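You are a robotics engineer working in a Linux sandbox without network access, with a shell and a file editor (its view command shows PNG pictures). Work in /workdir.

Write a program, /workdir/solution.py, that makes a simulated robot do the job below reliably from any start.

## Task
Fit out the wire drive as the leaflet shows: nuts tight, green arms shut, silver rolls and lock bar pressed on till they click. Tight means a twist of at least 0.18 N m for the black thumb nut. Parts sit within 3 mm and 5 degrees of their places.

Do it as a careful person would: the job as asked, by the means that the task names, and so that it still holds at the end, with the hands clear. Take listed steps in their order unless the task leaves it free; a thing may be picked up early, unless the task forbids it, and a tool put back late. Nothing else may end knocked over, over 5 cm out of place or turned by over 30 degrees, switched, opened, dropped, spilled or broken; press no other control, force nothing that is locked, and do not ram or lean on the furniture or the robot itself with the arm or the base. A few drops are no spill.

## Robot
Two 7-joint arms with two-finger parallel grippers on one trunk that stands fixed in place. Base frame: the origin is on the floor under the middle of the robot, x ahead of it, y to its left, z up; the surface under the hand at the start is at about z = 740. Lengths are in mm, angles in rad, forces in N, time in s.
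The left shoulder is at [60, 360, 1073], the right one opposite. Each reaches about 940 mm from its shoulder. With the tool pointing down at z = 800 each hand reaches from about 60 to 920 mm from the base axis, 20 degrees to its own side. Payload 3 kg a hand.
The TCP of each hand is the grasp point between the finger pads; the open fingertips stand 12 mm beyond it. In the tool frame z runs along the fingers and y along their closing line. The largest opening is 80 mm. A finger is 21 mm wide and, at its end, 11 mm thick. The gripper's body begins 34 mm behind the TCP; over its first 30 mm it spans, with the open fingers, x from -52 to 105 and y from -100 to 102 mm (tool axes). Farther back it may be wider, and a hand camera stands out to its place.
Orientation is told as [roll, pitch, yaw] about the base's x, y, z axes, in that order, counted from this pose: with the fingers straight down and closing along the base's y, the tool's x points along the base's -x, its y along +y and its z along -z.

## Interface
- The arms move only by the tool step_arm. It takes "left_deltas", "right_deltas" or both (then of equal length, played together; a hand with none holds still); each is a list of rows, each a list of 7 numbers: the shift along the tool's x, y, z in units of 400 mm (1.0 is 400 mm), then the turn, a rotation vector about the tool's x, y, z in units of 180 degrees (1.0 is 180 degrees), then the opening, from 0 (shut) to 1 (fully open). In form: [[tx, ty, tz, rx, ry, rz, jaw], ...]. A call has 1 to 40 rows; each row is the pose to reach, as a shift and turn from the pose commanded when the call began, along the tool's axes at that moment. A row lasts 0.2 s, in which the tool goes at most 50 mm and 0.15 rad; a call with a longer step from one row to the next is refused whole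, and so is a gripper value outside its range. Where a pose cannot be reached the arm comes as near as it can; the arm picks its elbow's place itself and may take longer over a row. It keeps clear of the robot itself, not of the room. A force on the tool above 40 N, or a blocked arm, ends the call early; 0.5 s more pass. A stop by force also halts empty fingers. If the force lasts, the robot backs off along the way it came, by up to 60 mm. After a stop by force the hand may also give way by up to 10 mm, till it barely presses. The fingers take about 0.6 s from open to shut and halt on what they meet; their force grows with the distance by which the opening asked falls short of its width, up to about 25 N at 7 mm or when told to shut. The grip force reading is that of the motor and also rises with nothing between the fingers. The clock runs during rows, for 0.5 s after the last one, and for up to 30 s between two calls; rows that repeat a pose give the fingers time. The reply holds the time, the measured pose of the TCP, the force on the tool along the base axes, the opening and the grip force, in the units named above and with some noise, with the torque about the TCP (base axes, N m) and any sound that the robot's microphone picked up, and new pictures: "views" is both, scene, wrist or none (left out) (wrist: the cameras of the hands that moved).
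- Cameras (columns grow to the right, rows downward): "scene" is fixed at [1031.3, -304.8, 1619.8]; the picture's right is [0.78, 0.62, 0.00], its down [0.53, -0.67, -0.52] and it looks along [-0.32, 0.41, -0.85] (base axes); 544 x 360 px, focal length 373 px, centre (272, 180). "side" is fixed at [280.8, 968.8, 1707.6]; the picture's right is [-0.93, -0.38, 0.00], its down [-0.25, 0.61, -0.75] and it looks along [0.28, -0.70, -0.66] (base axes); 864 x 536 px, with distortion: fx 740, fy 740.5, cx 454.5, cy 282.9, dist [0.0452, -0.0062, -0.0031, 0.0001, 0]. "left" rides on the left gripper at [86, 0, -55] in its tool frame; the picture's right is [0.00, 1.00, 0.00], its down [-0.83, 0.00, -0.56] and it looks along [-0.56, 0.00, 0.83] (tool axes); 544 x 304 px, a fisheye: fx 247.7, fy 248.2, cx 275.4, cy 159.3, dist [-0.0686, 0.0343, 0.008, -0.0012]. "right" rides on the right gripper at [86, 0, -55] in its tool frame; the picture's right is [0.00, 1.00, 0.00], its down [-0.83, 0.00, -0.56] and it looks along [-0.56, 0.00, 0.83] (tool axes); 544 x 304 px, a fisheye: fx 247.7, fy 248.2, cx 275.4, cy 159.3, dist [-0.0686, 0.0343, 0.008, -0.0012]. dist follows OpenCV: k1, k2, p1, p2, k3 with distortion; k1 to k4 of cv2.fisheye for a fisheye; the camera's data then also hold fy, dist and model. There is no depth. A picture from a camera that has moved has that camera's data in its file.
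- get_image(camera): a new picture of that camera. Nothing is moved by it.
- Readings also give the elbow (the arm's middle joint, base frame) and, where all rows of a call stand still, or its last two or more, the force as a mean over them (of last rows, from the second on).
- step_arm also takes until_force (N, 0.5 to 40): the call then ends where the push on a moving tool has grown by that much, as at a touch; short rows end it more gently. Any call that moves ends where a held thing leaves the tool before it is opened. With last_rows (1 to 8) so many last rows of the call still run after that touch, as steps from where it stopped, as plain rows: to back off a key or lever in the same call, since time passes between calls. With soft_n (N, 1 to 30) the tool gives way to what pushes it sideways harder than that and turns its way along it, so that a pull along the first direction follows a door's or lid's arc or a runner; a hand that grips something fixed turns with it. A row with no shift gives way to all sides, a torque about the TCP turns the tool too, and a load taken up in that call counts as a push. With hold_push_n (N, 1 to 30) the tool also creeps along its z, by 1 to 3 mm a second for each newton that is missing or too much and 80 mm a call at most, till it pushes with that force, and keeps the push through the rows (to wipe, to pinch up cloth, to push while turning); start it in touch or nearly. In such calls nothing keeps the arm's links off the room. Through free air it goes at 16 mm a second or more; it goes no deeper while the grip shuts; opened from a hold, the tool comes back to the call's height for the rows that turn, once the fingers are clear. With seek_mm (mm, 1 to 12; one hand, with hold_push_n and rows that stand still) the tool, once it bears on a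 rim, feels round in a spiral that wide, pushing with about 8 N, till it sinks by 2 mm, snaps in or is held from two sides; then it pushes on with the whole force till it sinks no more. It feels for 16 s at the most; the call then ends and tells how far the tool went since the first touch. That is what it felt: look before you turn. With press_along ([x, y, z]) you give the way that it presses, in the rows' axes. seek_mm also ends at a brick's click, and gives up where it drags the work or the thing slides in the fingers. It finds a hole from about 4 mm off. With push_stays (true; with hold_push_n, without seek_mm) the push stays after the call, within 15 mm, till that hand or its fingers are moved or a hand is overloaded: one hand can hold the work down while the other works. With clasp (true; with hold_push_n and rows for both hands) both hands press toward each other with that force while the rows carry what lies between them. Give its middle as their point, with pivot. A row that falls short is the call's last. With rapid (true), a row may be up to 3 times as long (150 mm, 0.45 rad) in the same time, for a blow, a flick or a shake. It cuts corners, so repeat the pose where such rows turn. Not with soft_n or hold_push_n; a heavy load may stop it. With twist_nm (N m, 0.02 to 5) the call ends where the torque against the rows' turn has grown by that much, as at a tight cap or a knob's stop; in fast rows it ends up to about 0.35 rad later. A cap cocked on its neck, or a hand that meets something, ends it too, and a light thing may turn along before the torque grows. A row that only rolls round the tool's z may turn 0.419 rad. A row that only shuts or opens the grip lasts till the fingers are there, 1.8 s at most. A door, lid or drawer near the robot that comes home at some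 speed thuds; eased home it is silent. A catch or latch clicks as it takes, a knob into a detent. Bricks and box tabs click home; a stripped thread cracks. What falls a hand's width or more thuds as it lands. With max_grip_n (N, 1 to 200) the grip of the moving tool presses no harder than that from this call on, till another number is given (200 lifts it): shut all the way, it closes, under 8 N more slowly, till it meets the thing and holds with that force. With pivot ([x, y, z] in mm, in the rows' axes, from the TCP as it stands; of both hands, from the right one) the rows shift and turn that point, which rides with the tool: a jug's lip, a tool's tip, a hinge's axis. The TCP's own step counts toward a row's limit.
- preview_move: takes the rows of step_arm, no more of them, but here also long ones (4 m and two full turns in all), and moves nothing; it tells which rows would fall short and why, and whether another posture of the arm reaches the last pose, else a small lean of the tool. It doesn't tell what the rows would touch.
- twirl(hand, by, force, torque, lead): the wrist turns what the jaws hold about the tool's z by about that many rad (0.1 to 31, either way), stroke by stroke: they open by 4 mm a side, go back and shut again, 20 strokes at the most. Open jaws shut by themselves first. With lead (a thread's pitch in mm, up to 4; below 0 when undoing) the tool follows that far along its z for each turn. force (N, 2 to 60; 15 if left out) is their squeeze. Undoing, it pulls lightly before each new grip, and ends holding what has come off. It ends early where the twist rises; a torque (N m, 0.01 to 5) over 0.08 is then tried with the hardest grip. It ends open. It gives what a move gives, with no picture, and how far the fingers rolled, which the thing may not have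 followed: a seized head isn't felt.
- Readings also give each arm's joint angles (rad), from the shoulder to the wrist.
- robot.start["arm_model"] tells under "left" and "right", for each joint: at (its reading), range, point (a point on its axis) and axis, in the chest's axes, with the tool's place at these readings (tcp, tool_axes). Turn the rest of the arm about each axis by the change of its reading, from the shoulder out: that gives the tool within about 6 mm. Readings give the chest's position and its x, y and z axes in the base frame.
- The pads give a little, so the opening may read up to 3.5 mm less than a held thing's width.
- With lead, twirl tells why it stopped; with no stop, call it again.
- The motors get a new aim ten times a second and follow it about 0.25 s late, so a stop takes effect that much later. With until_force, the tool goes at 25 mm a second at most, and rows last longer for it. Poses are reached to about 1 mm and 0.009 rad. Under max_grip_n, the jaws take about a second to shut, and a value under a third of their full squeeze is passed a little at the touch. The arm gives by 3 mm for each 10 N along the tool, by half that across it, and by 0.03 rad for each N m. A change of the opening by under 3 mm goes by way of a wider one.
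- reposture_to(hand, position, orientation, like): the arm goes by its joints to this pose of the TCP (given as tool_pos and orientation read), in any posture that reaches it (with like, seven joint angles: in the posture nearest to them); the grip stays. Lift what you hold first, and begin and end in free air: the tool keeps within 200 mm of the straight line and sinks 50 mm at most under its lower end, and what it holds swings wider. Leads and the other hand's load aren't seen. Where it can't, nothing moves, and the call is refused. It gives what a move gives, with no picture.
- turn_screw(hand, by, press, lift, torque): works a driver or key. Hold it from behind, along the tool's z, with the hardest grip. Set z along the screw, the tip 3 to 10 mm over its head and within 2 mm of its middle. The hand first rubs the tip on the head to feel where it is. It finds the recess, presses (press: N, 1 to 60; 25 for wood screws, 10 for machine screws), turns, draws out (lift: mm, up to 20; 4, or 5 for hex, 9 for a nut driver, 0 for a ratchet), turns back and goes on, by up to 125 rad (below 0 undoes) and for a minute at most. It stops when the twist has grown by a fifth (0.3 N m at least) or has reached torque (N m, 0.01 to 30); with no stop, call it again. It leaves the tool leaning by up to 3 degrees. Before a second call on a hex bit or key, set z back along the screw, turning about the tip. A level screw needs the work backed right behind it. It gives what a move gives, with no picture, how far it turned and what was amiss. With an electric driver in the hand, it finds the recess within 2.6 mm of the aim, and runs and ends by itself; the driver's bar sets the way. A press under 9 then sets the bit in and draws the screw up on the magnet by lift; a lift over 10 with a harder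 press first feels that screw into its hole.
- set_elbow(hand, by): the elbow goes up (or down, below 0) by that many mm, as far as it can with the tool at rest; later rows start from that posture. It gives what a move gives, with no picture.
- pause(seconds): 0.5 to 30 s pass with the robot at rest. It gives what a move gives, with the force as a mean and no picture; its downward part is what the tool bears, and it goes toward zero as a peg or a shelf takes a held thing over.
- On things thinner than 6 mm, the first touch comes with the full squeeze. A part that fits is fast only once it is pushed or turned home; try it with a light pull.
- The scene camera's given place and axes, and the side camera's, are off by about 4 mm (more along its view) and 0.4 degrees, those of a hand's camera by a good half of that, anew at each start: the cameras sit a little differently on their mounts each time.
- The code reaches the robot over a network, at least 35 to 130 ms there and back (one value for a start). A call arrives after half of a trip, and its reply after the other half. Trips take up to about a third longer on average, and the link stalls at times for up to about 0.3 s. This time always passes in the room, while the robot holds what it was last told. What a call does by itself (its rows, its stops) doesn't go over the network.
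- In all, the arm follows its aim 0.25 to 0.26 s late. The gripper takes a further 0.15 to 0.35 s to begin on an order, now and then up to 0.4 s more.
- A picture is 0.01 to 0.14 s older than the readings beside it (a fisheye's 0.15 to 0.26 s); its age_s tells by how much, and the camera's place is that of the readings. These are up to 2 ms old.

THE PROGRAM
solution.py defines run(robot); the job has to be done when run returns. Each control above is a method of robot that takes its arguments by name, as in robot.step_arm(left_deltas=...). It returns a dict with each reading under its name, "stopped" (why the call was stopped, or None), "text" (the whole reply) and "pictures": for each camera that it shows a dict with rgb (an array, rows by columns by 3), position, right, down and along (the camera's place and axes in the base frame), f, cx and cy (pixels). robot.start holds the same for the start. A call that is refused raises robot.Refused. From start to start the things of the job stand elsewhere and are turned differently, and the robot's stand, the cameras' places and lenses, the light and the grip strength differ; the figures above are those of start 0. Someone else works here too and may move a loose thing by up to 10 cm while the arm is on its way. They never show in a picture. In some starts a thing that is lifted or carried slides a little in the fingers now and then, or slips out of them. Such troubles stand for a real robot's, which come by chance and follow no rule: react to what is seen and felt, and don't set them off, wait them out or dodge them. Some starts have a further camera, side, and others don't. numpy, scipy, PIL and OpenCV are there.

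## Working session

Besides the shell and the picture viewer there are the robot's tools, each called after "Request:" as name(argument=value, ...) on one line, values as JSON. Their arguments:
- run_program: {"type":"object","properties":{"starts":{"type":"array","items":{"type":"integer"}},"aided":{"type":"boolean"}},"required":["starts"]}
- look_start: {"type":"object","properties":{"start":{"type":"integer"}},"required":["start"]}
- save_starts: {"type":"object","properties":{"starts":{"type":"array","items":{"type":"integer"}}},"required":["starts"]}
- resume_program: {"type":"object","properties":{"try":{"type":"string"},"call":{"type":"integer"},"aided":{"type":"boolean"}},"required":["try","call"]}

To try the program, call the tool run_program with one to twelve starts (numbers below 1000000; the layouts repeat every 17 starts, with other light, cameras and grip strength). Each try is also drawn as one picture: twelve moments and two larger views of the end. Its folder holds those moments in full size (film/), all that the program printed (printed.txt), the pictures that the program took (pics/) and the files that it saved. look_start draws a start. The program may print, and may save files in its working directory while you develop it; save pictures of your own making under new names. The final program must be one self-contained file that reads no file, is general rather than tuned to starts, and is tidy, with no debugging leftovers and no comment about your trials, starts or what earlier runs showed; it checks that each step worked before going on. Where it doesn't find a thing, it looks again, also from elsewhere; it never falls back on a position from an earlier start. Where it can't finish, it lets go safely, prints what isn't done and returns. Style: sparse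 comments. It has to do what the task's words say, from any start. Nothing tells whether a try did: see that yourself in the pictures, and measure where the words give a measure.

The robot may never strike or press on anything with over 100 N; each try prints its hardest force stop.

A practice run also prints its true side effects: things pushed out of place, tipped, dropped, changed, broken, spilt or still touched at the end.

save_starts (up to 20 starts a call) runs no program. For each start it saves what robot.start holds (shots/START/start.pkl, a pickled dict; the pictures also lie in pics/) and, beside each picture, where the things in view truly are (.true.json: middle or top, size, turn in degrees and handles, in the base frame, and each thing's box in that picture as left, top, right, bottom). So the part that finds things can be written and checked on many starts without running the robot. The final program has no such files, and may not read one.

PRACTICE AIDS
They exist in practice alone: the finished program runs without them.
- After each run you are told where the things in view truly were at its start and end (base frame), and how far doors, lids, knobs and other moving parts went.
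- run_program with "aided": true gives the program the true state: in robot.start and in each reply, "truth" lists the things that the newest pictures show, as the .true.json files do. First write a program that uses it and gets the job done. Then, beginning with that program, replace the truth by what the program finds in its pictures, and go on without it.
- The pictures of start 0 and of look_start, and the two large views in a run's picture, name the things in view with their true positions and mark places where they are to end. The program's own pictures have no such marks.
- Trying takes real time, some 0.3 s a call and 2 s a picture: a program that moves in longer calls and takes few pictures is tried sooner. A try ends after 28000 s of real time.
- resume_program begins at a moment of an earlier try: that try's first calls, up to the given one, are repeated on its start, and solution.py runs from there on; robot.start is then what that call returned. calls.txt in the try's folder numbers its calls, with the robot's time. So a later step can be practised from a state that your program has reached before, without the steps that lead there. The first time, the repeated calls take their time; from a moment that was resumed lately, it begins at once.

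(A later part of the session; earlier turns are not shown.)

Request:
run_program(starts=[17,22,24,27,30,33], aided=true)

```text
start 17: the program ran to its end; ended at 832 s after 214 calls; force stops 0; side effects: none; picture: runs/020_start17/film.png
truly, at the start (base frame, mm): gold drive roll middle [670.0, 233.0, 746.0], turned -106.0 degrees; gold drive roll middle [651.0, 325.0, 746.0], turned -126.0 degrees; blue wire guide middle [817.0, 384.0, 757.0], turned -59.0 degrees; yellow wire guide middle [809.0, 328.0, 757.0], turned -64.0 degrees; white wire guide middle [745.0, 261.0, 757.0], turned -56.0 degrees; black thumb nut middle [633.0, 138.0, 752.0], turned -82.0 degrees; silver pressure roll middle [604.0, -101.0, 746.0], turned -110.0 degrees; black thumb nut middle [898.0, 238.0, 752.0], turned -95.0 degrees; silver pressure roll middle [640.0, -203.0, 746.0], turned -99.0 degrees; red lock bar middle [821.0, -116.0, 748.0], turned -112.0 degrees; right pressure arm middle [789.0, -12.0, 787.0], turned to 45.0 degrees (shut 0.0, open 45.0); left pressure arm middle [789.0, 112.0, 787.0], turned to 45.0 degrees (shut 0.0, open 45.0)
truly, at the end (base frame, mm): gold drive roll middle [695.0, 86.0, 792.0], turned -131.0 degrees; gold drive roll middle [695.0, 14.0, 792.0], turned -166.0 degrees; blue wire guide middle [715.0, 128.0, 797.0], turned -90.0 degrees; yellow wire guide middle [715.0, 50.0, 797.0], turned -90.0 degrees; white wire guide middle [715.0, -28.0, 797.0], turned -90.0 degrees; black thumb nut middle [694.0, 86.0, 810.0], turned -93.0 degrees; silver pressure roll middle [736.0, 86.0, 792.0], turned -99.0 degrees; black thumb nut middle [694.0, 14.0, 810.0], turned -117.0 degrees; silver pressure roll middle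 [736.0, 14.0, 792.0], turned -49.0 degrees; red lock bar middle [779.0, 50.0, 812.0], turned -90.0 degrees
truly, parts that move: right pressure arm turns from 0 (shut) to 45 (open) degrees: 45 at the start, -0 to 45 on the way, 0.4 at the end; left pressure arm turns from 0 (shut) to 45 (open) degrees: 45 at the start, -0 to 45 on the way, 0.3 at the end
cpu 65 wall 725 pics 67

start 22: the program ran to its end; ended at 654 s after 137 calls; force stops 0; side effects: none; picture: runs/020_start22/film.png
truly, at the start (base frame, mm): gold drive roll middle [685.0, 271.0, 746.0], turned -79.0 degrees; gold drive roll middle [643.0, 338.0, 746.0], turned -64.0 degrees; blue wire guide middle [800.0, 310.0, 757.0], turned -121.0 degrees; yellow wire guide middle [837.0, 324.0, 757.0], turned -86.0 degrees; white wire guide middle [848.0, 261.0, 757.0], turned -114.0 degrees; black thumb nut middle [782.0, 223.0, 752.0], turned -80.0 degrees; silver pressure roll middle [722.0, -154.0, 746.0], turned -73.0 degrees; black thumb nut middle [864.0, 200.0, 752.0], turned -92.0 degrees; silver pressure roll middle [622.0, -231.0, 746.0], turned -77.0 degrees; red lock bar middle [834.0, -212.0, 748.0], turned -77.0 degrees; right pressure arm middle [789.0, -12.0, 787.0], turned to 45.0 degrees (shut 0.0, open 45.0); left pressure arm middle [789.0, 112.0, 787.0], turned to 45.0 degrees (shut 0.0, open 45.0)
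truly, at the end (base frame, mm): gold drive roll middle [695.0, 86.0, 792.0], turned -105.0 degrees; gold drive roll middle [695.0, 14.0, 792.0], turned -103.0 degrees; blue wire guide middle [715.0, 128.0, 797.0], turned -90.0 degrees; yellow wire guide middle [715.0, 50.0, 797.0], turned -90.0 degrees; white wire guide middle [715.0, -28.0, 797.0], turned -90.0 degrees; black thumb nut middle [695.0, 86.0, 810.0], turned -98.0 degrees; silver pressure roll middle [722.0, -154.0, 746.0], turned -73.0 degrees; black thumb nut middle [695.0, 14.0, 810.0], turned -98.0 degrees; silver pressure roll middle [622.0, -231.0, 746.0], turned -77.0 degrees; red lock bar middle [834.0, -212.0, 748.0], turned -77.0 degrees; left pressure arm middle [789.0, 112.0, 787.0], turned to 45.0 degrees (shut 0.0, open 45.0); right pressure arm middle [789.0, -12.0, 787.0], turned to 45.0 degrees (shut 0.0, open 45.0); leaflet middle [1041.0, 51.0, 873.0], turned -79.0 degrees
truly, parts that move: right pressure arm turns from 0 (shut) to 45 (open) degrees: 45 at the start, 45 to 45 on the way, 45 at the end; left pressure arm turns from 0 (shut) to 45 (open) degrees: 45 at the start, 45 to 45 on the way, 45 at the end
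Not finished: an arm would not shut
cpu 54 wall 651 pics 48

start 24: the program ran to its end; ended at 778 s after 196 calls; force stops 0; side effects: none; picture: runs/020_start24/film.png
truly, at the start (base frame, mm): gold drive roll middle [678.0, 222.0, 746.0], turned -71.0 degrees; gold drive roll middle [589.0, 282.0, 746.0], turned -71.0 degrees; blue wire guide middle [719.0, 400.0, 757.0], turned -76.0 degrees; yellow wire guide middle [822.0, 298.0, 757.0], turned -117.0 degrees; white wire guide middle [747.0, 248.0, 757.0], turned -83.0 degrees; black thumb nut middle [799.0, 230.0, 752.0], turned -90.0 degrees; silver pressure roll middle [597.0, -152.0, 746.0], turned -60.0 degrees; black thumb nut middle [792.0, 364.0, 752.0], turned -122.0 degrees; silver pressure roll middle [687.0, -237.0, 746.0], turned -85.0 degrees; red lock bar middle [907.0, -193.0, 748.0], turned -118.0 degrees; right pressure arm middle [789.0, -12.0, 787.0], turned to 45.0 degrees (shut 0.0, open 45.0); left pressure arm middle [789.0, 112.0, 787.0], turned to 45.0 degrees (shut 0.0, open 45.0)
truly, at the end (base frame, mm): gold drive roll middle [695.0, 86.0, 792.0], turned -86.0 degrees; gold drive roll middle [695.0, 14.0, 792.0], turned -111.0 degrees; blue wire guide middle [715.0, 128.0, 797.0], turned -90.0 degrees; yellow wire guide middle [715.0, 50.0, 797.0], turned -90.0 degrees; white wire guide middle [715.0, -28.0, 797.0], turned -89.0 degrees; black thumb nut middle [694.0, 86.0, 810.0], turned -110.0 degrees; silver pressure roll middle [736.0, 86.0, 792.0], turned -10.0 degrees; black thumb nut middle [694.0, 14.0, 810.0], turned -132.0 degrees; silver pressure roll middle [736.0, 14.0, 792.0], turned 159.0 degrees; red lock bar middle [779.0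, 50.0, 812.0], turned -90.0 degrees
truly, parts that move: right pressure arm turns from 0 (shut) to 45 (open) degrees: 45 at the start, -0 to 45 on the way, 0.4 at the end; left pressure arm turns from 0 (shut) to 45 (open) degrees: 45 at the start, -0 to 45 on the way, 0 at the end
cpu 54 wall 683 pics 64

start 27: the program ran to its end; ended at 496 s after 91 calls; force stops 0; side effects: none; picture: runs/020_start27/film.png
truly, at the start (base frame, mm): gold drive roll middle [703.0, 258.0, 746.0], turned -112.0 degrees; gold drive roll middle [670.0, 341.0, 746.0], turned -106.0 degrees; blue wire guide middle [813.0, 400.0, 757.0], turned -121.0 degrees; yellow wire guide middle [734.0, 332.0, 757.0], turned -98.0 degrees; white wire guide middle [849.0, 279.0, 757.0], turned -96.0 degrees; black thumb nut middle [803.0, 263.0, 752.0], turned -92.0 degrees; silver pressure roll middle [622.0, -128.0, 746.0], turned -60.0 degrees; black thumb nut middle [803.0, 347.0, 752.0], turned -69.0 degrees; silver pressure roll middle [661.0, -279.0, 746.0], turned -111.0 degrees; red lock bar middle [898.0, -193.0, 748.0], turned -80.0 degrees; left pressure arm middle [789.0, 112.0, 787.0], turned to 45.0 degrees (shut 0.0, open 45.0); right pressure arm middle [789.0, -12.0, 787.0], turned to 45.0 degrees (shut 0.0, open 45.0)
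truly, at the end (base frame, mm): gold drive roll middle [695.0, 14.0, 792.0], turned -150.0 degrees; gold drive roll middle [694.0, 86.0, 792.0], turned -131.0 degrees; blue wire guide middle [813.0, 400.0, 757.0], turned -121.0 degrees; yellow wire guide middle [734.0, 332.0, 757.0], turned -98.0 degrees; white wire guide middle [849.0, 279.0, 757.0], turned -96.0 degrees; black thumb nut middle [769.0, 231.0, 752.0], turned 99.0 degrees; silver pressure roll middle [622.0, -128.0, 746.0], turned -60.0 degrees; black thumb nut middle [694.0, 86.0, 810.0], turned -79.0 degrees; silver pressure roll middle [661.0, -279.0, 746.0], turned -111.0 degrees; red lock bar middle [898.0, -193.0, 748.0], turned -80.0 degrees; left pressure arm middle [789.0, 112.0, 787.0], turned to 45.0 degrees (shut 0.0, open 45.0); right pressure arm middle [789.0, -12.0, 787.0], turned to 45.0 degrees (shut 0.0, open 45.0); leaflet middle [987.0, 88.0, 873.0], turned -89.0 degrees
truly, parts that move: left pressure arm turns from 0 (shut) to 45 (open) degrees: 45 at the start, 45 to 45 on the way, 45 at the end; right pressure arm turns from 0 (shut) to 45 (open) degrees: 45 at the start, 45 to 45 on the way, 45 at the end
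Not finished: no thumb nut was found within reach
cpu 59 wall 549 pics 43

start 30: the program ran to its end; ended at 631 s after 132 calls; force stops 0; side effects: none; picture: runs/020_start30/film.png
truly, at the start (base frame, mm): gold drive roll middle [634.0, 219.0, 746.0], turned -76.0 degrees; gold drive roll middle [583.0, 350.0, 746.0], turned -95.0 degrees; blue wire guide middle [775.0, 308.0, 757.0], turned -124.0 degrees; yellow wire guide middle [939.0, 241.0, 757.0], turned -98.0 degrees; white wire guide middle [806.0, 202.0, 757.0], turned -76.0 degrees; black thumb nut middle [753.0, 255.0, 752.0], turned -75.0 degrees; silver pressure roll middle [639.0, -141.0, 746.0], turned -104.0 degrees; black thumb nut middle [812.0, 377.0, 752.0], turned -80.0 degrees; silver pressure roll middle [601.0, -245.0, 746.0], turned -115.0 degrees; red lock bar middle [782.0, -169.0, 748.0], turned -123.0 degrees; left pressure arm middle [789.0, 112.0, 787.0], turned to 45.0 degrees (shut 0.0, open 45.0); right pressure arm middle [789.0, -12.0, 787.0], turned to 45.0 degrees (shut 0.0, open 45.0)
truly, at the end (base frame, mm): gold drive roll middle [695.0, 86.0, 792.0], turned -101.0 degrees; gold drive roll middle [695.0, 14.0, 792.0], turned -135.0 degrees; blue wire guide middle [715.0, 128.0, 797.0], turned -90.0 degrees; yellow wire guide middle [715.0, 50.0, 797.0], turned -90.0 degrees; white wire guide middle [715.0, -28.0, 797.0], turned -90.0 degrees; black thumb nut middle [694.0, 86.0, 810.0], turned -87.0 degrees; silver pressure roll middle [639.0, -141.0, 746.0], turned -104.0 degrees; black thumb nut middle [695.0, 14.0, 810.0], turned -92.0 degrees; silver pressure roll middle [601.0, -245.0, 746.0], turned -115.0 degrees; red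 lock bar middle [782.0, -169.0, 748.0], turned -123.0 degrees; left pressure arm middle [789.0, 112.0, 787.0], turned to 45.0 degrees (shut 0.0, open 45.0); right pressure arm middle [789.0, -12.0, 787.0], turned to 45.0 degrees (shut 0.0, open 45.0); leaflet middle [977.0, -23.0, 873.0], turned -92.0 degrees
truly, parts that move: left pressure arm turns from 0 (shut) to 45 (open) degrees: 45 at the start, 45 to 45 on the way, 45 at the end; right pressure arm turns from 0 (shut) to 45 (open) degrees: 45 at the start, 45 to 45 on the way, 45 at the end
Not finished: an arm would not shut
cpu 54 wall 629 pics 45

start 33: the program ran to its end; ended at 652 s after 129 calls; force stops 0; side effects: none; picture: runs/020_start33/film.png
truly, at the start (base frame, mm): gold drive roll middle [622.0, 239.0, 746.0], turned -56.0 degrees; gold drive roll middle [695.0, 325.0, 746.0], turned -74.0 degrees; blue wire guide middle [750.0, 371.0, 757.0], turned -90.0 degrees; yellow wire guide middle [944.0, 286.0, 757.0], turned -59.0 degrees; white wire guide middle [781.0, 228.0, 757.0], turned -109.0 degrees; black thumb nut middle [735.0, 250.0, 752.0], turned -96.0 degrees; silver pressure roll middle [662.0, -154.0, 746.0], turned -97.0 degrees; black thumb nut middle [794.0, 351.0, 752.0], turned -118.0 degrees; silver pressure roll middle [598.0, -155.0, 746.0], turned -68.0 degrees; red lock bar middle [831.0, -168.0, 748.0], turned -71.0 degrees
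truly, at the end (base frame, mm): gold drive roll middle [695.0, 86.0, 792.0], turned -81.0 degrees; gold drive roll middle [695.0, 14.0, 792.0], turned -115.0 degrees; blue wire guide middle [715.0, 128.0, 797.0], turned -90.0 degrees; yellow wire guide middle [715.0, 50.0, 797.0], turned -90.0 degrees; white wire guide middle [715.0, -28.0, 797.0], turned -90.0 degrees; black thumb nut middle [694.0, 86.0, 810.0], turned -112.0 degrees; silver pressure roll middle [662.0, -154.0, 746.0], turned -97.0 degrees; black thumb nut middle [694.0, 14.0, 810.0], turned -132.0 degrees; silver pressure roll middle [598.0, -155.0, 746.0], turned -68.0 degrees; red lock bar middle [831.0, -168.0, 748.0], turned -71.0 degrees; left pressure arm middle [789.0, 112.0, 787.0], turned to 45.0 degrees (shut 0.0, open 45.0); right pressure arm middle [789.0, -12.0, 787.0], turned to 45.0 degrees (shut 0.0, open 45.0); leaflet middle [1034.0, -39.0, 873.0], turned -103.0 degrees
truly, parts that move: left pressure arm turns from 0 (shut) to 45 (open) degrees: 45 at the start, 45 to 45 on the way, 45 at the end; right pressure arm turns from 0 (shut) to 45 (open) degrees: 45 at the start, 45 to 45 on the way, 45 at the end
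Not finished: an arm would not shut
cpu 51 wall 635 pics 45
```

```bash
cd /workdir && grep -E "shut_arm|DRIVE" runs/020_start22/log.txt | sed -n '4,12p' | cut -c1-260; echo; grep -E "shut_arm|DRIVE" runs/020_start17/log.txt | sed -n '4,40p' | cut -c1-230; echo; sed -n '/FIT right thumb/,$p' runs/020_start27/log.txt | cut -c1-330 | head -24
```

```text
#126 624 l shut_arm>go>travel>move  p[801.3, 94.4, 827.7] o[-0.007, 0.003, -0.307] j0.0 F[0.2, 0.0, -0.2]  
#127 626 l shut_arm>move {'until_force': 6} p[801.6, 94.9, 809.6] o[0.0, 0.003, -0.3] j0.0 F[-2.6, 0.9, 0.6] stopped in row 6 (left hand): the force on the tool changed by as much as was asked; the commanded pose now li 
#128 627 l shut_arm>rise>move  p[802.3, 94.3, 849.8] o[-0.002, 0.002, -0.3] j0.0 F[-0.1, -0.3, 0.4]  
#129 631 l shut_arm>look_from>go>travel>move {'views': 'wrist'} p[750.2, 79.3, 879.9] o[0.0, 0.0, -1.571] j80.1 F[-0.4, -0.6, -1.1]  
   DRIVE [760.09, 49.96, 780.25] -0.0006 {1: 45.1, -1: 44.9} share 0.84 mount [83.09, 1.06, -53.62]
#130 635 l shut_arm>go>travel>move  p[802.1, 94.7, 829.2] o[0.002, 0.0, -0.3] j0.0 F[-0.6, 0.2, -0.3]  
#131 637 l shut_arm>move {'until_force': 6} p[801.4, 94.2, 809.9] o[0.004, 0.0, -0.3] j0.0 F[-0.8, 0.3, 0.9] stopped in row 6 (left hand): the force on the tool changed by as much as was asked; the commanded pose now li 
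#132 638 l shut_arm>rise>move  p[801.3, 93.9, 849.5] o[0.002, 0.0, -0.3] j0.0 F[-0.8, 0.2, 0.3]  
#133 642 l shut_arm>look_from>go>travel>move {'views': 'wrist'} p[750.0, 80.5, 880.3] o[0.0, 0.0, -1.567] j80.0 F[-0.6, 0.0, -0.9]  

#140 665 l shut_arm>go>travel>move  p[801.5, 94.9, 826.3] o[0.002, 0.007, -0.302] j0.0 F[0.9, 0.0, 0.3]  
#141 667 l shut_arm>move {'until_force': 6} p[800.9, 95.2, 802.7] o[0.002, 0.007, -0.304] j0.0 F[-0.2, 0.4, -0.4]  
#142 672 l shut_arm {'until_force': 6} p[749.4, 79.6, 802.5] o[0.001, -0.002, -0.297] j0.0 F[-0.4, 0.1, 0.0] stopped in row 22 (left hand): the force on the tool changed by as much as was asked; the commanded pose now l 
#143 673 l shut_arm>move  p[753.1, 78.9, 802.4] o[0.001, 0.0, -0.297] j0.0 F[0.1, 0.0, 1.2]  
#144 674 l shut_arm>rise>move  p[753.3, 80.3, 843.8] o[0.002, -0.002, -0.295] j0.0 F[-0.3, 0.2, 0.0]  
#145 678 l shut_arm>look_from>go>travel>move {'views': 'wrist'} p[751.6, 79.4, 880.1] o[-0.004, 0.002, -1.571] j79.7 F[0.0, 0.1, -2.1]  
   DRIVE [760.08, 49.94, 779.57] 0.0008 {1: 0.2, -1: 45.1} share 0.84 mount [85.43, 0.38, -51.56]
#146 682 l shut_arm>go>travel>move  p[801.9, 4.8, 827.8] o[0.002, -0.167, -0.306] j0.0 F[0.2, -0.4, -0.4]  
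#147 684 l shut_arm>move {'until_force': 6} p[801.9, 5.3, 802.5] o[0.002, -0.167, -0.297] j0.0 F[-0.3, 0.1, -0.1]  
#148 689 l shut_arm {'until_force': 6} p[751.2, 20.8, 802.2] o[0.002, -0.169, -0.297] j0.0 F[2.7, -0.6, -0.3] stopped in row 21 (left hand): the force on the tool changed by as much as was asked; the commanded pose now l 
#149 690 l shut_arm>move  p[753.7, 20.2, 801.9] o[-0.005, -0.174, -0.304] j0.0 F[0.1, 0.0, -1.0]  
#150 691 l shut_arm>rise>move  p[755.0, 20.8, 843.7] o[-0.005, -0.176, -0.304] j0.0 F[-0.1, 0.8, -0.4]  
#151 695 l shut_arm>look_from>go>travel>move {'views': 'wrist'} p[749.5, 19.7, 879.9] o[0.002, -0.004, -1.571] j80.0 F[0.2, 0.5, -0.4]  
   DRIVE [760.08, 49.94, 779.57] 0.0008 {1: 0.1, -1: -0.1} share 0.85 mount [85.43, 0.38, -51.56]

== FIT right thumb nut
#64 398 l fit>fit>fetch>confirm>look_from>go>travel>move {'views': 'wrist'} p[803.3, 262.5, 824.4] o[0.0, 0.003, -0.703] j42.7 F[0.4, 0.3, -0.4]  
   SAW blue [813.4 400.6] s0.93 e[0.4 0.6] -0d | thumb [802.8 262.6] s0.83 e[-0.2 -0.4]
#65 401 l fit>fit>fetch>pick>go>travel>move  p[803.1, 261.7, 782.4] o[0.0, 0.003, -0.703] j43.3 F[0.8, 0.1, 0.4]  
#66 402 l fit>fit>fetch>pick>move {'until_force': 6} p[802.8, 262.5, 758.7] o[0.0, 0.003, -0.703] j43.3 F[0.7, 0.5, 0.4]  
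#67 404 l fit>fit>fetch>pick>set_jaw>stay {'views': 'wrist'} p[802.8, 262.6, 758.7] o[0.0, 0.003, -0.697] j26.9 F[-0.4, 0.0, 1.2]  
#68 407 l fit>fit>insert>go>travel>move {'views': 'wrist'} p[708.6, 42.2, 851.4] o[-0.002, -0.002, -0.771] j0.1 F[-0.4, -1.1, -0.9] stopped in row 13 (left hand): the held thing left the tool; the commanded pose is now the measured one ['heard: thud']
   EVENT stopped in row 13 (left hand): the held thing left the tool; the commanded pose is now the measured one [('black thumb nut', [769.0, 231.0, 752.0], 99.0, 180), ('black thumb nut', [694.0, 86.0, 810.0], -79.0, 0)]
#69 410 l fit>fit>fetch>search>look_from>go>travel>move {'views': 'wrist'} p[630.5, 301.4, 939.0] o[-0.002, 0.004, 0.002] j0.1 F[0.0, -0.6, -0.4]  
   SAW yellow [733.4 332.2] s0.94 e[-0.6  0.2] 3d | blue [811.8 399.9] s0.90 e[-1.2 -0.1] -5d
#70 413 l fit>fit>fetch>search>look_from>go>travel>move {'views': 'wrist'} p[769.8, 301.5, 939.0] o[0.002, -0.002, 0.002] j0.1 F[0.1, 0.0, 0.0]  
   SAW white [849.4 278.9] s0.96 e[ 0.4 -0.1] 0d | blue [813.1 400.6] s0.90 e[0.1 0.6] -2d | yellow [734.  332.3] s0.84 e[0.  0.3] -1d | yellow [769.4 232.3] s0.68 ?
#71 418 l fit>fit>fetch>search>look_from>go>park>travel>move  p[429.9, 519.6, 998.3] o[0.0, -0.003, 0.002] j0.1 F[0.3, -1.0, -0.1]  
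#72 421 r fit>fit>fetch>search>look_from>go>travel>move {'views': 'wrist'} p[629.9, -149.7, 939.5] o[0.002, 0.0, 0.002] j80.1 F[-0.1, -0.3, -0.3]  
   SAW silver [ 660.6 -278.4] s0.97 e[-0.4  0.6] | silver [ 621.4 -127.6] s0.93 e[-0.6  0.4]
#73 425 r fit>fit>fetch>search>look_from>go>travel>move {'views': 'wrist'} p[759.7, -150.1, 939.7] o[0.002, 0.0, 0.002] j80.1 F[-0.5, 0.6, 0.1]  
   SAW lock [ 898.5 -192.8] s0.95 e[0.5 0.2] 1d
#74 428 r fit>fit>fetch>search>look_from>go>travel>move {'views': 'wrist'} p[761.5, -319.6, 939.1] o[0.002, 0.0, 0.002] j80.1 F[-0.2, 0.4, 0.2]  
   SAW lock [ 896.7 -193. ] s0.91 e[-1.3  0. ] 0d
#75 431 r fit>fit>fetch>search>look_from>go>travel>move {'views': 'wrist'} p[630.6, -320.0, 938.0] o[0.002, 0.0, 0.002] j80.1 F[0.2, 0.3, -0.3]  
   SAW silver [ 620.8 -128.3] s0.97 e[-1.2 -0.3] | silver [ 659.9 -279.4] s0.95 e[-1.1 -0.4]
#76 436 r fit>fit>fetch>search>look_from>go>park>travel>move  p[429.7, -520.0, 998.4] o[0.002, 0.0, 0.002] j80.1 F[0.1, 0.2, -0.2]  
#77 439 l fit>fit>fetch>search>look_from>go>travel>move {'views': 'wrist'} p[530.4, 80.5, 938.5] o[0.002, -0.002, 0.002] j0.1 F[0.2, -0.1, 0.5]  
   SAW silver [ 622.3 -127.5] s0.94 e[0.3 0.5]
```

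```bash
cd /workdir && grep -h -E "DEPTH|SLID|EVENT" runs/020*/log.txt | cut -c1-200
```

```text
   DEPTH left gold roll [-0.4 -0.   0.1] False
   DEPTH right gold roll [ 0.4  0.1 -0.2] False
   DEPTH left thumb nut [-0.1  0.1 -0.6] False
   DEPTH right thumb nut [-0.2  0.4 -0.3] False
   DEPTH blue guide [ 0.4 -0.4 -0.4] False
   DEPTH white guide [ 0.4  0.2 -0.2] False
   DEPTH yellow guide [-0.8 -0.2 -0.1] False
   DEPTH left silver roll [ 0.1 -0.3  0.3] True
   DEPTH right silver roll [ 1.9  0.9 -0.4] True
   DEPTH lock bar [0.3 0.1 0.2] True
   DEPTH left gold roll [ 0.1  0.1 -0.1] False
   DEPTH right gold roll [ 0.4 -0.6 -0.6] False
   DEPTH left thumb nut [-0.1 -0.1 -0.1] False
   DEPTH right thumb nut [-0.1 -0.1 -0. ] False
   DEPTH blue guide [ 0.1 -0.4 -0.2] False
   DEPTH white guide [ 0.1  0.5 -0.6] False
   DEPTH yellow guide [ 0.4 -0.5  0.1] False
   DEPTH left gold roll [ 0.2  0.1 -0.5] False
   DEPTH right gold roll [ 0.1 -0.2 -0.3] False
   DEPTH left thumb nut [-0.  -0.3  0.3] False
   DEPTH right thumb nut [-0.5  0.3 -0.1] False
   DEPTH blue guide [ 0.3 -0.3 -0.6] False
   DEPTH white guide [ 0.  -0.8  0.1] False
   DEPTH yellow guide [-0.5  0.4 -0.1] False
   DEPTH left silver roll [ 0.2 -0.3  0.3] True
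   DEPTH right silver roll [0.9 1.6 4.2] False
   DEPTH right silver roll [-0.2  0.1  0.2] True
   HELD red lock bar off(tool) [-1.9 -0.6  1.2] tilt 1 SLID
   DEPTH lock bar [ 0.2 -1.1  0.1] True
   DEPTH left gold roll [-0.8  0.5  1.8] False
   DEPTH right gold roll [ 0.2  1.  -1.1] False
   DEPTH left thumb nut [-0.6  0.6 -0.1] False
   EVENT stopped in row 13 (left hand): the held thing left the tool; the commanded pose is now the measured one [('black thumb nut', [769.0, 231.0, 752.0], 99.0, 180), ('black thumb nut', [694.0, 86.
   DEPTH left gold roll [ 0.2 -0.2 -0.1] False
   DEPTH right gold roll [ 0.5 -0.4 -0.3] False
   DEPTH left thumb nut [-0.6  0.4 -0. ] False
   DEPTH right thumb nut [-0.6  0.5 -0.1] False
   DEPTH blue guide [0.3 0.2 0.2] False
   DEPTH white guide [-0.1  0.   0.1] False
   DEPTH yellow guide [ 0.4  0.  -0. ] False
   DEPTH left gold roll [0.3 0.1 0.2] False
   DEPTH right gold roll [ 0.1 -0.4 -0.5] False
   DEPTH left thumb nut [ 0.   0.2 -0.2] False
   DEPTH right thumb nut [-0.1 -0.3  0.1] False
   DEPTH blue guide [ 0.4 -0.2 -0.1] False
   DEPTH white guide [-0.2  0.4  0.1] False
   HELD yellow wire guide off(tool) [-0.5  0.2 -3.5] tilt 2 SLID
   DEPTH yellow guide [ 0.5  0.1 -0.3] False
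```

```bash
cd /workdir && sed -n '/FIT right silver/,/FIT lock/p' runs/020_start24/log.txt | cut -c1-260 | sed 's/fit>fit>//; s/the force on the tool changed.*li /FORCE/' | head -32;  sed -n '/FIT right silver/,/FIT lock/p' runs/020_start17/log.txt | grep -E "insert|HELD" | cut -c1-260 | sed 's/fit>fit>//; s/the force on the tool changed.*li /FORCE/'; sed -n '/FIT left gold/,/FIT left thu/p' runs/020_start27/log.txt | grep -E "insert|HELD|DEPTH" | cut -c1-260 | sed 's/fit>fit>//; s/the force on the tool changed.*li /FORCE/'
```

```text
== FIT right silver roll
#130 625 l fetch>confirm>look_from>go>park>travel>move  p[431.4, 522.1, 1000.7] o[-0.005, -0.002, -0.005] j46.1 F[-1.3, -0.4, 0.0]  
#131 629 r fetch>confirm>look_from>go>travel>move {'views': 'wrist'} p[689.3, -235.3, 821.1] o[-0.004, 0.002, 0.874] j55.1 F[0.1, -0.3, -0.7]  
   SAW silver [ 687.9 -237.1] s0.92 e[ 0.9 -0.1]
#132 631 r fetch>pick>go>travel>move  p[687.3, -238.5, 774.0] o[0.004, -0.005, 0.874] j55.1 F[-0.5, 0.6, -0.7]  
#133 633 r fetch>pick>move {'until_force': 6} p[687.7, -238.1, 753.7] o[0.004, -0.005, 0.874] j55.1 F[-0.6, -0.5, -0.2]  
#134 635 r fetch>pick>set_jaw>stay {'views': 'wrist'} p[687.7, -238.3, 753.6] o[0.004, -0.005, 0.874] j38.9 F[-0.8, 0.4, -0.8]  
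#135 637 r fetch>bring_closer>go>travel>move {'views': 'wrist'} p[610.1, -165.4, 761.4] o[0.002, -0.002, 0.871] j38.9 F[0.0, -0.3, -1.8]  
   HELD silver pressure roll off(tool) [ 0.8  0.3 -0.1] tilt 1 
#136 639 r fetch>bring_closer>move {'until_force': 3} p[609.8, -165.8, 753.4] o[0.002, -0.002, 0.871] j38.9 F[0.8, -0.6, -1.2] stopped in row 7 (right hand): the force on the tool changed by as much as was asked; the commanded pose now l 
#137 641 r fetch>bring_closer>release>set_jaw>stay  p[609.7, -165.6, 753.4] o[0.002, -0.002, 0.871] j49.0 F[0.4, -0.1, -0.4]  
#138 642 r fetch>bring_closer>release>rise>move  p[610.4, -165.4, 793.3] o[0.002, -0.002, 0.871] j49.0 F[-0.5, -0.5, 0.4]  
#139 645 r fetch>confirm>look_from>go>park>travel>move  p[429.3, -519.1, 1000.8] o[-0.003, -0.002, 0.0] j49.0 F[0.3, 0.9, 0.2]  
#140 650 l fetch>confirm>look_from>go>travel>move {'views': 'wrist'} p[609.6, -163.7, 822.9] o[-0.003, -0.003, -0.873] j55.1 F[-0.3, 0.5, -0.2]  
   SAW silver [ 610.6 -164.8] s0.94 e[0.6 0.2]
#141 653 l fetch>pick>go>travel>move  p[610.5, -165.1, 774.6] o[0.0, 0.002, -0.871] j55.1 F[0.7, -1.0, -0.1]  
#142 654 l fetch>pick>move {'until_force': 6} p[610.4, -165.7, 754.2] o[0.0, 0.002, -0.871] j55.1 F[-0.2, 0.5, -0.3]  
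#143 656 l fetch>pick>set_jaw>stay {'views': 'wrist'} p[610.4, -165.8, 754.3] o[0.0, 0.002, -0.871] j38.2 F[0.4, 0.8, -0.6]  
#144 660 l insert>go>travel>move {'views': 'wrist'} p[737.9, 13.3, 819.3] o[-0.002, -0.003, -0.524] j38.2 F[-0.1, 0.0, -1.3]  
   HELD silver pressure roll off(tool) [ 0.  -0.7  0.1] tilt 0 
#145 662 l insert>move {'until_force': 4} p[737.3, 13.4, 811.5] o[-0.002, -0.002, -0.524] j38.2 F[-0.5, -0.1, -0.6] stopped in row 6 (left hand): FORCE
#146 663 l insert>press>stay {'hold_push_n': 4} p[737.2, 13.5, 811.1] o[-0.002, -0.002, -0.524] j38.2 F[-0.6, 1.8, 2.5]  
#147 664 l insert>press>rise>move  p[737.4, 13.6, 811.0] o[-0.002, -0.002, -0.525] j38.2 F[-2.8, 1.4, 1.0]  
#148 674 l insert>press>stay {'hold_push_n': 12, 'seek_mm': 4} p[736.5, 15.1, 804.7] o[-0.143, -0.031, -0.516] j38.2 F[-0.4, -0.1, 1.3] stopped in row 4 (left hand): it sank and bears again, or is held from two sides; the commanded pose is now th ['the
#149 675 l insert>press>rise>move  p[736.5, 15.1, 804.8] o[-0.141, -0.03, -0.517] j38.2 F[0.9, 0.2, 0.9]  
#150 676 l insert>press>stay {'hold_push_n': 12} p[737.2, 15.2, 804.5] o[-0.145, -0.033, -0.517] j38.2 F[-3.2, 5.0, 9.2]  
#151 677 l insert>press>rise>move  p[737.2, 15.3, 804.5] o[-0.145, -0.031, -0.517] j38.2 F[-2.2, 2.5, 6.0]  
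   DEPTH right silver roll [0.9 1.6 4.2] False
#152 679 l rise>move  p[735.4, 14.3, 821.9] o[-0.143, -0.03, -0.517] j38.2 F[0.5, 0.6, -1.0]  
#153 682 l bring_closer>go>travel>move {'views': 'wrist'} p[596.9, 13.9, 763.2] o[-0.002, -0.033, -0.115] j38.2 F[-0.2, 0.5, -0.8]  
   HELD silver pressure roll off(tool) [ 0.5  0.  -0. ] tilt 2 
#154 684 l bring_closer>move {'until_force': 3} p[595.7, 13.9, 754.7] o[-0.002, -0.032, -0.115] j38.2 F[0.4, 0.1, -0.3] stopped in row 6 (left hand): FORCE
   HELD silver pressure roll off(tool) [-0.6 -0.1 -0. ] tilt 0 
#181 762 l insert>go>travel>move {'views': 'wrist'} p[735.0, 15.2, 819.9] o[0.003, 0.0, -0.005] j38.9 F[-0.1, -0.3, -0.9]  
   HELD silver pressure roll off(tool) [-0.1 -0.2 -0.6] tilt 0 
#182 764 l insert>move {'until_force': 4} p[736.2, 13.8, 810.4] o[0.003, 0.002, 0.003] j38.9 F[-0.4, 0.9, 0.6] stopped in row 5 (left hand): FORCE
#183 765 l insert>press>stay {'hold_push_n': 4} p[736.6, 13.8, 810.4] o[0.005, 0.002, 0.003] j38.9 F[-4.4, 3.4, 2.9]  
#184 766 l insert>press>rise>move  p[736.6, 13.9, 810.4] o[0.005, 0.002, 0.003] j38.9 F[-4.2, 2.7, 2.1]  
#185 768 l insert>press>stay {'hold_push_n': 12, 'seek_mm': 4} p[736.4, 14.5, 800.1] o[-0.003, -0.013, 0.003] j38.9 F[-0.3, 0.5, -0.2] stopped in row 4 (left hand): it sank and bears again, or is held from two sides; the commanded pose is now th ['the 
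#186 769 l insert>press>rise>move  p[736.4, 14.5, 800.1] o[-0.003, -0.013, 0.003] j38.9 F[0.6, -0.5, 0.5]  
#187 770 l insert>press>stay {'hold_push_n': 12} p[737.5, 14.7, 799.7] o[-0.004, -0.016, 0.002] j38.6 F[-4.3, 2.8, 11.0]  
#188 771 l insert>press>rise>move  p[737.5, 14.7, 799.7] o[-0.004, -0.018, 0.002] j38.6 F[0.4, -0.7, 6.0]  
#20 88 l insert>go>travel>move {'views': 'wrist'} p[695.1, 85.4, 830.0] o[-0.002, 0.002, -1.309] j38.3 F[0.8, 0.0, -0.1]  
   HELD gold drive roll off(tool) [-0.4 -0.2  0.9] tilt 0 
#21 91 l insert>move {'until_force': 4} p[695.0, 86.3, 810.3] o[-0.002, 0.002, -1.307] j38.3 F[0.2, -0.1, -1.0] stopped in row 10 (left hand): the force on the tool changed by as much as was asked; the commanded pose now l 
#22 92 l insert>press>stay {'hold_push_n': 4} p[694.7, 86.2, 803.9] o[-0.002, 0.002, -1.307] j38.3 F[-0.1, 0.4, -1.7]  
#23 93 l insert>press>rise>move  p[694.8, 86.2, 804.1] o[-0.002, 0.002, -1.307] j38.3 F[0.6, 0.0, -0.8]  
#24 99 l insert>press>stay {'hold_push_n': 8, 'seek_mm': 4} p[693.8, 86.3, 800.9] o[0.005, -0.002, -1.304] j38.3 F[1.0, -0.4, 0.1] stopped in row 4 (left hand): it sank and bears again, or is held from two sides; the commanded pose is now th ['the left
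#25 100 l insert>press>rise>move  p[693.8, 86.4, 800.9] o[0.004, -0.002, -1.304] j38.3 F[0.2, -1.3, -0.6]  
#26 101 l insert>press>stay {'hold_push_n': 6} p[693.9, 86.4, 800.9] o[0.002, 0.0, -1.305] j38.3 F[-1.5, 1.4, 5.7]  
#27 102 l insert>press>rise>move  p[693.8, 86.4, 800.9] o[0.003, -0.002, -1.304] j38.3 F[0.6, -0.5, 3.1]  
   DEPTH left gold roll [-0.8  0.5  1.8] False
#35 118 l insert>go>travel>move {'views': 'wrist'} p[694.3, 13.8, 831.7] o[0.003, 0.0, -1.567] j38.5 F[-0.3, 1.0, -1.2]  
   HELD gold drive roll off(tool) [-0.7 -0.3 -1.7] tilt 0 
#36 121 l insert>move {'until_force': 4} p[694.9, 14.6, 807.7] o[0.003, 0.0, -1.566] j38.5 F[0.2, -0.6, -1.3] stopped in row 11 (left hand): the force on the tool changed by as much as was asked; the commanded pose now l 
#37 122 l insert>press>stay {'hold_push_n': 4} p[694.8, 14.6, 801.6] o[0.003, 0.0, -1.566] j38.5 F[-1.4, -0.3, -0.7]  
#38 123 l insert>press>rise>move  p[694.8, 14.6, 801.6] o[0.003, 0.0, -1.566] j38.5 F[-0.8, 0.1, -1.1]  
#39 132 l insert>press>stay {'hold_push_n': 8, 'seek_mm': 4} p[694.9, 15.1, 798.3] o[-0.002, -0.003, -1.581] j38.5 F[-0.1, 0.0, -0.2] stopped in row 4 (left hand): it sank and bears again, or is held from two sides; the commanded pose is now th ['the l
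#40 133 l insert>press>rise>move  p[694.9, 15.1, 798.3] o[-0.002, -0.003, -1.581] j38.5 F[-0.2, 0.5, -0.3]  
#41 134 l insert>press>stay {'hold_push_n': 6} p[694.9, 15.1, 798.3] o[-0.002, -0.003, -1.581] j38.5 F[-2.6, 1.2, 5.1]  
#42 135 l insert>press>rise>move  p[695.0, 15.0, 798.3] o[-0.002, -0.003, -1.581] j38.5 F[-3.8, 2.9, 2.7]  
   DEPTH right gold roll [ 0.2  1.  -1.1] False
```

```bash
cd /workdir && ls && wc -l src/*.py && cat src/a_shapes.py
```

```text
G2.pkl
O.pkl
__pycache__
base_exp.py
cam.py
collect.py
dev.py
exp.py
geo.py
geo4.py
lib2.py
mk.sh
mke.sh
old
pics
rp.py
runs
shots
solution.py
src
start0
t1.py
t10.py
t2.py
t3.py
t4.py
t5.py
t6.py
t7.py
t8.py
t9.py
v
vt.py
  259 src/a_shapes.py
  208 src/b_vision.py
  240 src/c_scene.py
  176 src/d_hand.py
  378 src/e_job.py
 1261 total
"""Fits out the wire drive: gold rolls, thumb nuts, guides, arms, silver rolls, lock bar.

Lengths are in mm and angles in rad. Poses are 4x4 matrices in the base frame; a tool
pose is also written as a stance, (x, y, z, yaw, pitch, roll).
"""
import itertools
from dataclasses import dataclass
from functools import cached_property

import cv2
import numpy as np
from scipy import ndimage
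from scipy.optimize import least_squares
from scipy.spatial.transform import Rotation

PI = np.pi
TOOL_DOWN = np.diag([-1.0, 1.0, -1.0, 1.0])


class GiveUp(Exception):
    pass


# ---------------------------------------------------------------- geometry

def frame(x=0.0, y=0.0, z=0.0, yaw=0.0, pitch=0.0, roll=0.0):
    cy, sy, cp, sp = np.cos(yaw), np.sin(yaw), np.cos(pitch), np.sin(pitch)
    cr, sr = np.cos(roll), np.sin(roll)
    return np.array([[cy * cp, cy * sp * sr - sy * cr, cy * sp * cr + sy * sr, x],
                     [sy * cp, sy * sp * sr + cy * cr, sy * sp * cr - cy * sr, y],
                     [-sp, cp * sr, cp * cr, z],
                     [0, 0, 0, 1.0]])


def nudge(shift, rotation):
    pose = frame(*shift)
    pose[:3, :3] = Rotation.from_rotvec(rotation).as_matrix()
    return pose


def stance_at(x, y, z, yaw=0.0, pitch=0.0, roll=0.0):
    return np.array([x, y, z, yaw, pitch, roll], float)


def raised(stance, height):
    return stance + stance_at(0, 0, height)


def tool_frame(stance):
    return frame(*stance) @ TOOL_DOWN


def inverse(pose):
    return np.linalg.inv(pose)


def apply(pose, points):
    return np.asarray(points, float) @ pose[:3, :3].T + pose[:3, 3]


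def rotation_vector(pose):
    return Rotation.from_matrix(pose[:3, :3]).as_rotvec()


def heading(vector):
    return np.arctan2(vector[1], vector[0])


def wrap(angle, period=2 * PI):
    return (angle + period / 2) % period - period / 2


def length(vectors):
    return np.linalg.norm(vectors, axis=-1)


def lattice(*axes):
    return np.array(list(itertools.product(*axes)), float)


class Prism:
    """An upright convex solid; edges names those that show: top, bottom, sides."""

    def __init__(self, outline, low, high, edges, solid):
        self.outline, self.low, self.high = outline, low, high
        self.edges, self.solid = edges, solid
        count = len(outline)
        self.corners = np.c_[np.tile(outline, (2, 1)), np.repeat([low, high], count)]
        self.sides = np.roll(outline, -1, 0) - outline
        walls = np.c_[self.sides[:, 1], -self.sides[:, 0], np.zeros(count)]
        walls /= length(walls)[:, None]
        self.normals = np.vstack([walls, [0, 0, 1], [0, 0, -1]])
        self.offsets = np.r_[(walls[:, :2] * outline).sum(1), high, -low]

    def hides(self, points, eye):
        outside = points @ self.normals.T - self.offsets + 0.25
        rate = (eye - points) @ self.normals.T
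        crossing = -outside / np.where(rate == 0, 1e-9, rate)
        return np.where(rate < 0, crossing, 0).max(1) < np.where(rate >= 0, crossing, 1).min(1)

    def edge_points(self, eye, spacing):
        """Rows of (point, direction) along the edges that can be seen from the eye."""
        facing = self.normals @ eye > self.offsets
        walls, lines = facing[:-2], []
        for i, (corner, side) in enumerate(zip(self.outline, self.sides)):
            if 't' in self.edges and (walls[i] or facing[-2]):
                lines.append((*corner, self.high, *side, 0))
            if 'b' in self.edges and (walls[i] or facing[-1]):
                lines.append((*corner, self.low, *side, 0))
            if 's' in self.edges and walls[i] != walls[i - 1]:
                lines.append((*corner, self.low, 0, 0, self.high - self.low))
        rows = []
        for line in np.array(lines):
            size = length(line[3:])
            count = max(1, int(size / spacing))
            rows += [(*(line[:3] + line[3:] * (k + 0.5) / count), *line[3:] / size)
                     for k in range(count)]
        return np.array(rows).reshape(-1, 6)


def disc(x, y, radius, low, high, edges='', solid=True):
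    count = 36 if radius > 10 else 18
    angles = np.arange(count) * 2 * PI / count
    outline = np.c_[x + radius * np.cos(angles), y + radius * np.sin(angles)]
    return Prism(outline, low, high, edges, solid)


def block(x, y, long, wide, low, high, edges='', solid=True, yaw=0.0):
    corners = np.array([[1, -1, 0], [1, 1, 0], [-1, 1, 0], [-1, -1, 0]]) * [long / 2, wide / 2, 0]
    return Prism(apply(frame(x, y, 0, yaw), corners)[:, :2], low, high, edges, solid)


def link(end, wide, low, high, edges):
    return block(end[0] / 2, end[1] / 2, length(end), wide, low, high, edges, yaw=heading(end))


# ---------------------------------------------------------------- the kit

@dataclass(eq=False)
class Kind:
    name: str
    colour: str
    size: tuple
    shapes: list
    grip_height: float
    round: bool = False

    @cached_property
    def corners(self):
        return np.vstack([shape.corners for shape in self.shapes if shape.solid])

    @cached_property
    def filling(self):
        """Points all through the part."""
        points = lattice(*(np.linspace(-size / 2, size / 2, int(size / 4) + 2) for size in self.size))
        return points[length(points[:, :2]) < self.size[0] / 2 + 1] if self.round else points


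def roll(name, colour, bore):
    shapes = [disc(0, 0, 19.7, -6, 6, 'tb'), disc(0, 0, bore, 5.9, 6, 't', solid=False)]
    return Kind(name, colour, (40, 40, 12), shapes, 8.5, round=True)


def guide(colour, shade):
    return Kind(colour + ' guide', shade, (24, 12, 34), [block(0, 0, 24, 12, -17, 17, 'tbs')], 12)


GOLD = roll('gold roll', 'gold', 8.8)
SILVER = roll('silver roll', 'pale', 5.4)
NUT = Kind('thumb nut', 'dark', (28, 28, 24),
           [disc(0, 0, 13.8, -1.3, 12, 'tbs'), disc(0, 0, 11.3, -12, -9.5, 'b'),
            disc(0, 0, 8, -9.5, -1.3)], 8.5, round=True)
BLUE, YELLOW, WHITE = guide('blue', 'blue'), guide('yellow', 'yellow'), guide('white', 'pale')
BAR = Kind('lock bar', 'red', (78, 22, 16),
           [block(0, 0, 78, 22, -8, 8, 'tbs')], 7)
KINDS = (GOLD, NUT, BLUE, YELLOW, WHITE, SILVER, BAR)

# The drive's frame lies on top of its plate, midway between the arms' pivots; x points
# from the gears to the handles and y to the side marked IN.
PLATE_HEIGHT = 40
PIVOT_Y = 92
ARM_OPEN = PI / 4
ROLL_PIN = np.array([-24.6, -55.9])
HANDLE = np.array([18.6, -67.8])


def drive_shapes():
    shapes = [block(-12.9, 0, 184.2, 228.8, -10, 0, 't'),
              block(-12.9, 0, 170, 215, -PLATE_HEIGHT, -10),
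              block(-25, 0, 96, 290, -PLATE_HEIGHT, -30),
              disc(18.8, 0, 7.9, 0, 23.9, 'tsb'), disc(18.8, 0, 4.2, 23.9, 37.5, 'ts')]
    for y in (-88.3, 88.3):
        shapes.append(block(-95, y, 12.5, 34.5, 0, 0.1, 't', solid=False))
    for y in (-36, 36):
        shapes += [disc(-65.5, y, 19.6, 0, 6.3, 't'), disc(-65.5, y, 7.6, 6.3, 17.8, 'tsb'),
                   disc(-65.5, y, 2.9, 17.8, 32, 'ts')]
    for y in (-78, 0, 78):
        shapes += [block(-45.1, y, 18.7, 30.7, 0, 9.2, 't'),
                   block(-45.1, y, 14, 25.9, 9.1, 9.2, 't', solid=False)]
    return shapes


def arm_shapes(side):
    pin, handle = ROLL_PIN * [1, side], HANDLE * [1, side]
    return [disc(0, 0, 12, 0, 5.9, 't'), disc(*pin, 15, 0, 5.9, 't'),
            link(pin, 16, 0, 5.9, 't'), link(handle, 13.8, 0, 5.9, 't'),
            disc(*handle, 7.8, 0, 23.6, 'ts'), disc(*handle, 4.3, 23.6, 35.6, 'ts'),
            disc(*pin, 3.9, 5.9, 19, 'ts'), disc(0, 0, 6, 5.9, 10)]


def arm_frame(side, angle):
    return frame(0, side * PIVOT_Y, 0, side * angle)


DRIVE = drive_shapes()
ARMS = {1: arm_shapes(1), -1: arm_shapes(-1)}


@dataclass(eq=False)
class Seat:
    label: str
    kind: Kind
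    place: tuple
    lead_in: float
    push: float
    clicks: bool = False


# In the leaflet's order; lead_in is the height above its place at which a part meets it.
GOLD_SEATS = [Seat('left gold roll', GOLD, (-65.5, 36, 12.2), 26, 6),
              Seat('right gold roll', GOLD, (-65.5, -36, 12.2), 26, 6)]
NUT_SEATS = [Seat('left thumb nut', NUT, (-65.5, 36, 30.2), 14, 4),
             Seat('right thumb nut', NUT, (-65.5, -36, 30.2), 14, 4)]
GUIDE_SEATS = [Seat('blue guide', BLUE, (-45.1, 78, 17), 9.2, 6),
               Seat('white guide', WHITE, (-45.1, -78, 17), 9.2, 6),
               Seat('yellow guide', YELLOW, (-45.1, 0, 17), 9.2, 6)]
SILVER_SEATS = [Seat('left silver roll', SILVER, (-24.6, 36.1, 12), 13, 12, clicks=True),
                Seat('right silver roll', SILVER, (-24.6, -36.1, 12), 13, 12, clicks=True)]
BAR_SEAT = Seat('lock bar', BAR, (18.7, 0, 32), 13.5, 12, clicks=True)
SEATS = GOLD_SEATS + NUT_SEATS + GUIDE_SEATS + SILVER_SEATS + [BAR_SEAT]


@dataclass(eq=False)
class Part:
    kind: Kind
    pose: np.ndarray
    score: float = 1.0

    @property
    def centre(self):
        return self.pose[:3, 3]

    @property
    def body(self):
        return self.kind.shapes, self.pose

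    def overlaps(self, other):
        gaps = apply(self.pose, self.kind.filling[::2])[:, :2] - other.centre[:2]
        return length(gaps).min() < 0.4 * other.kind.size[1]
```

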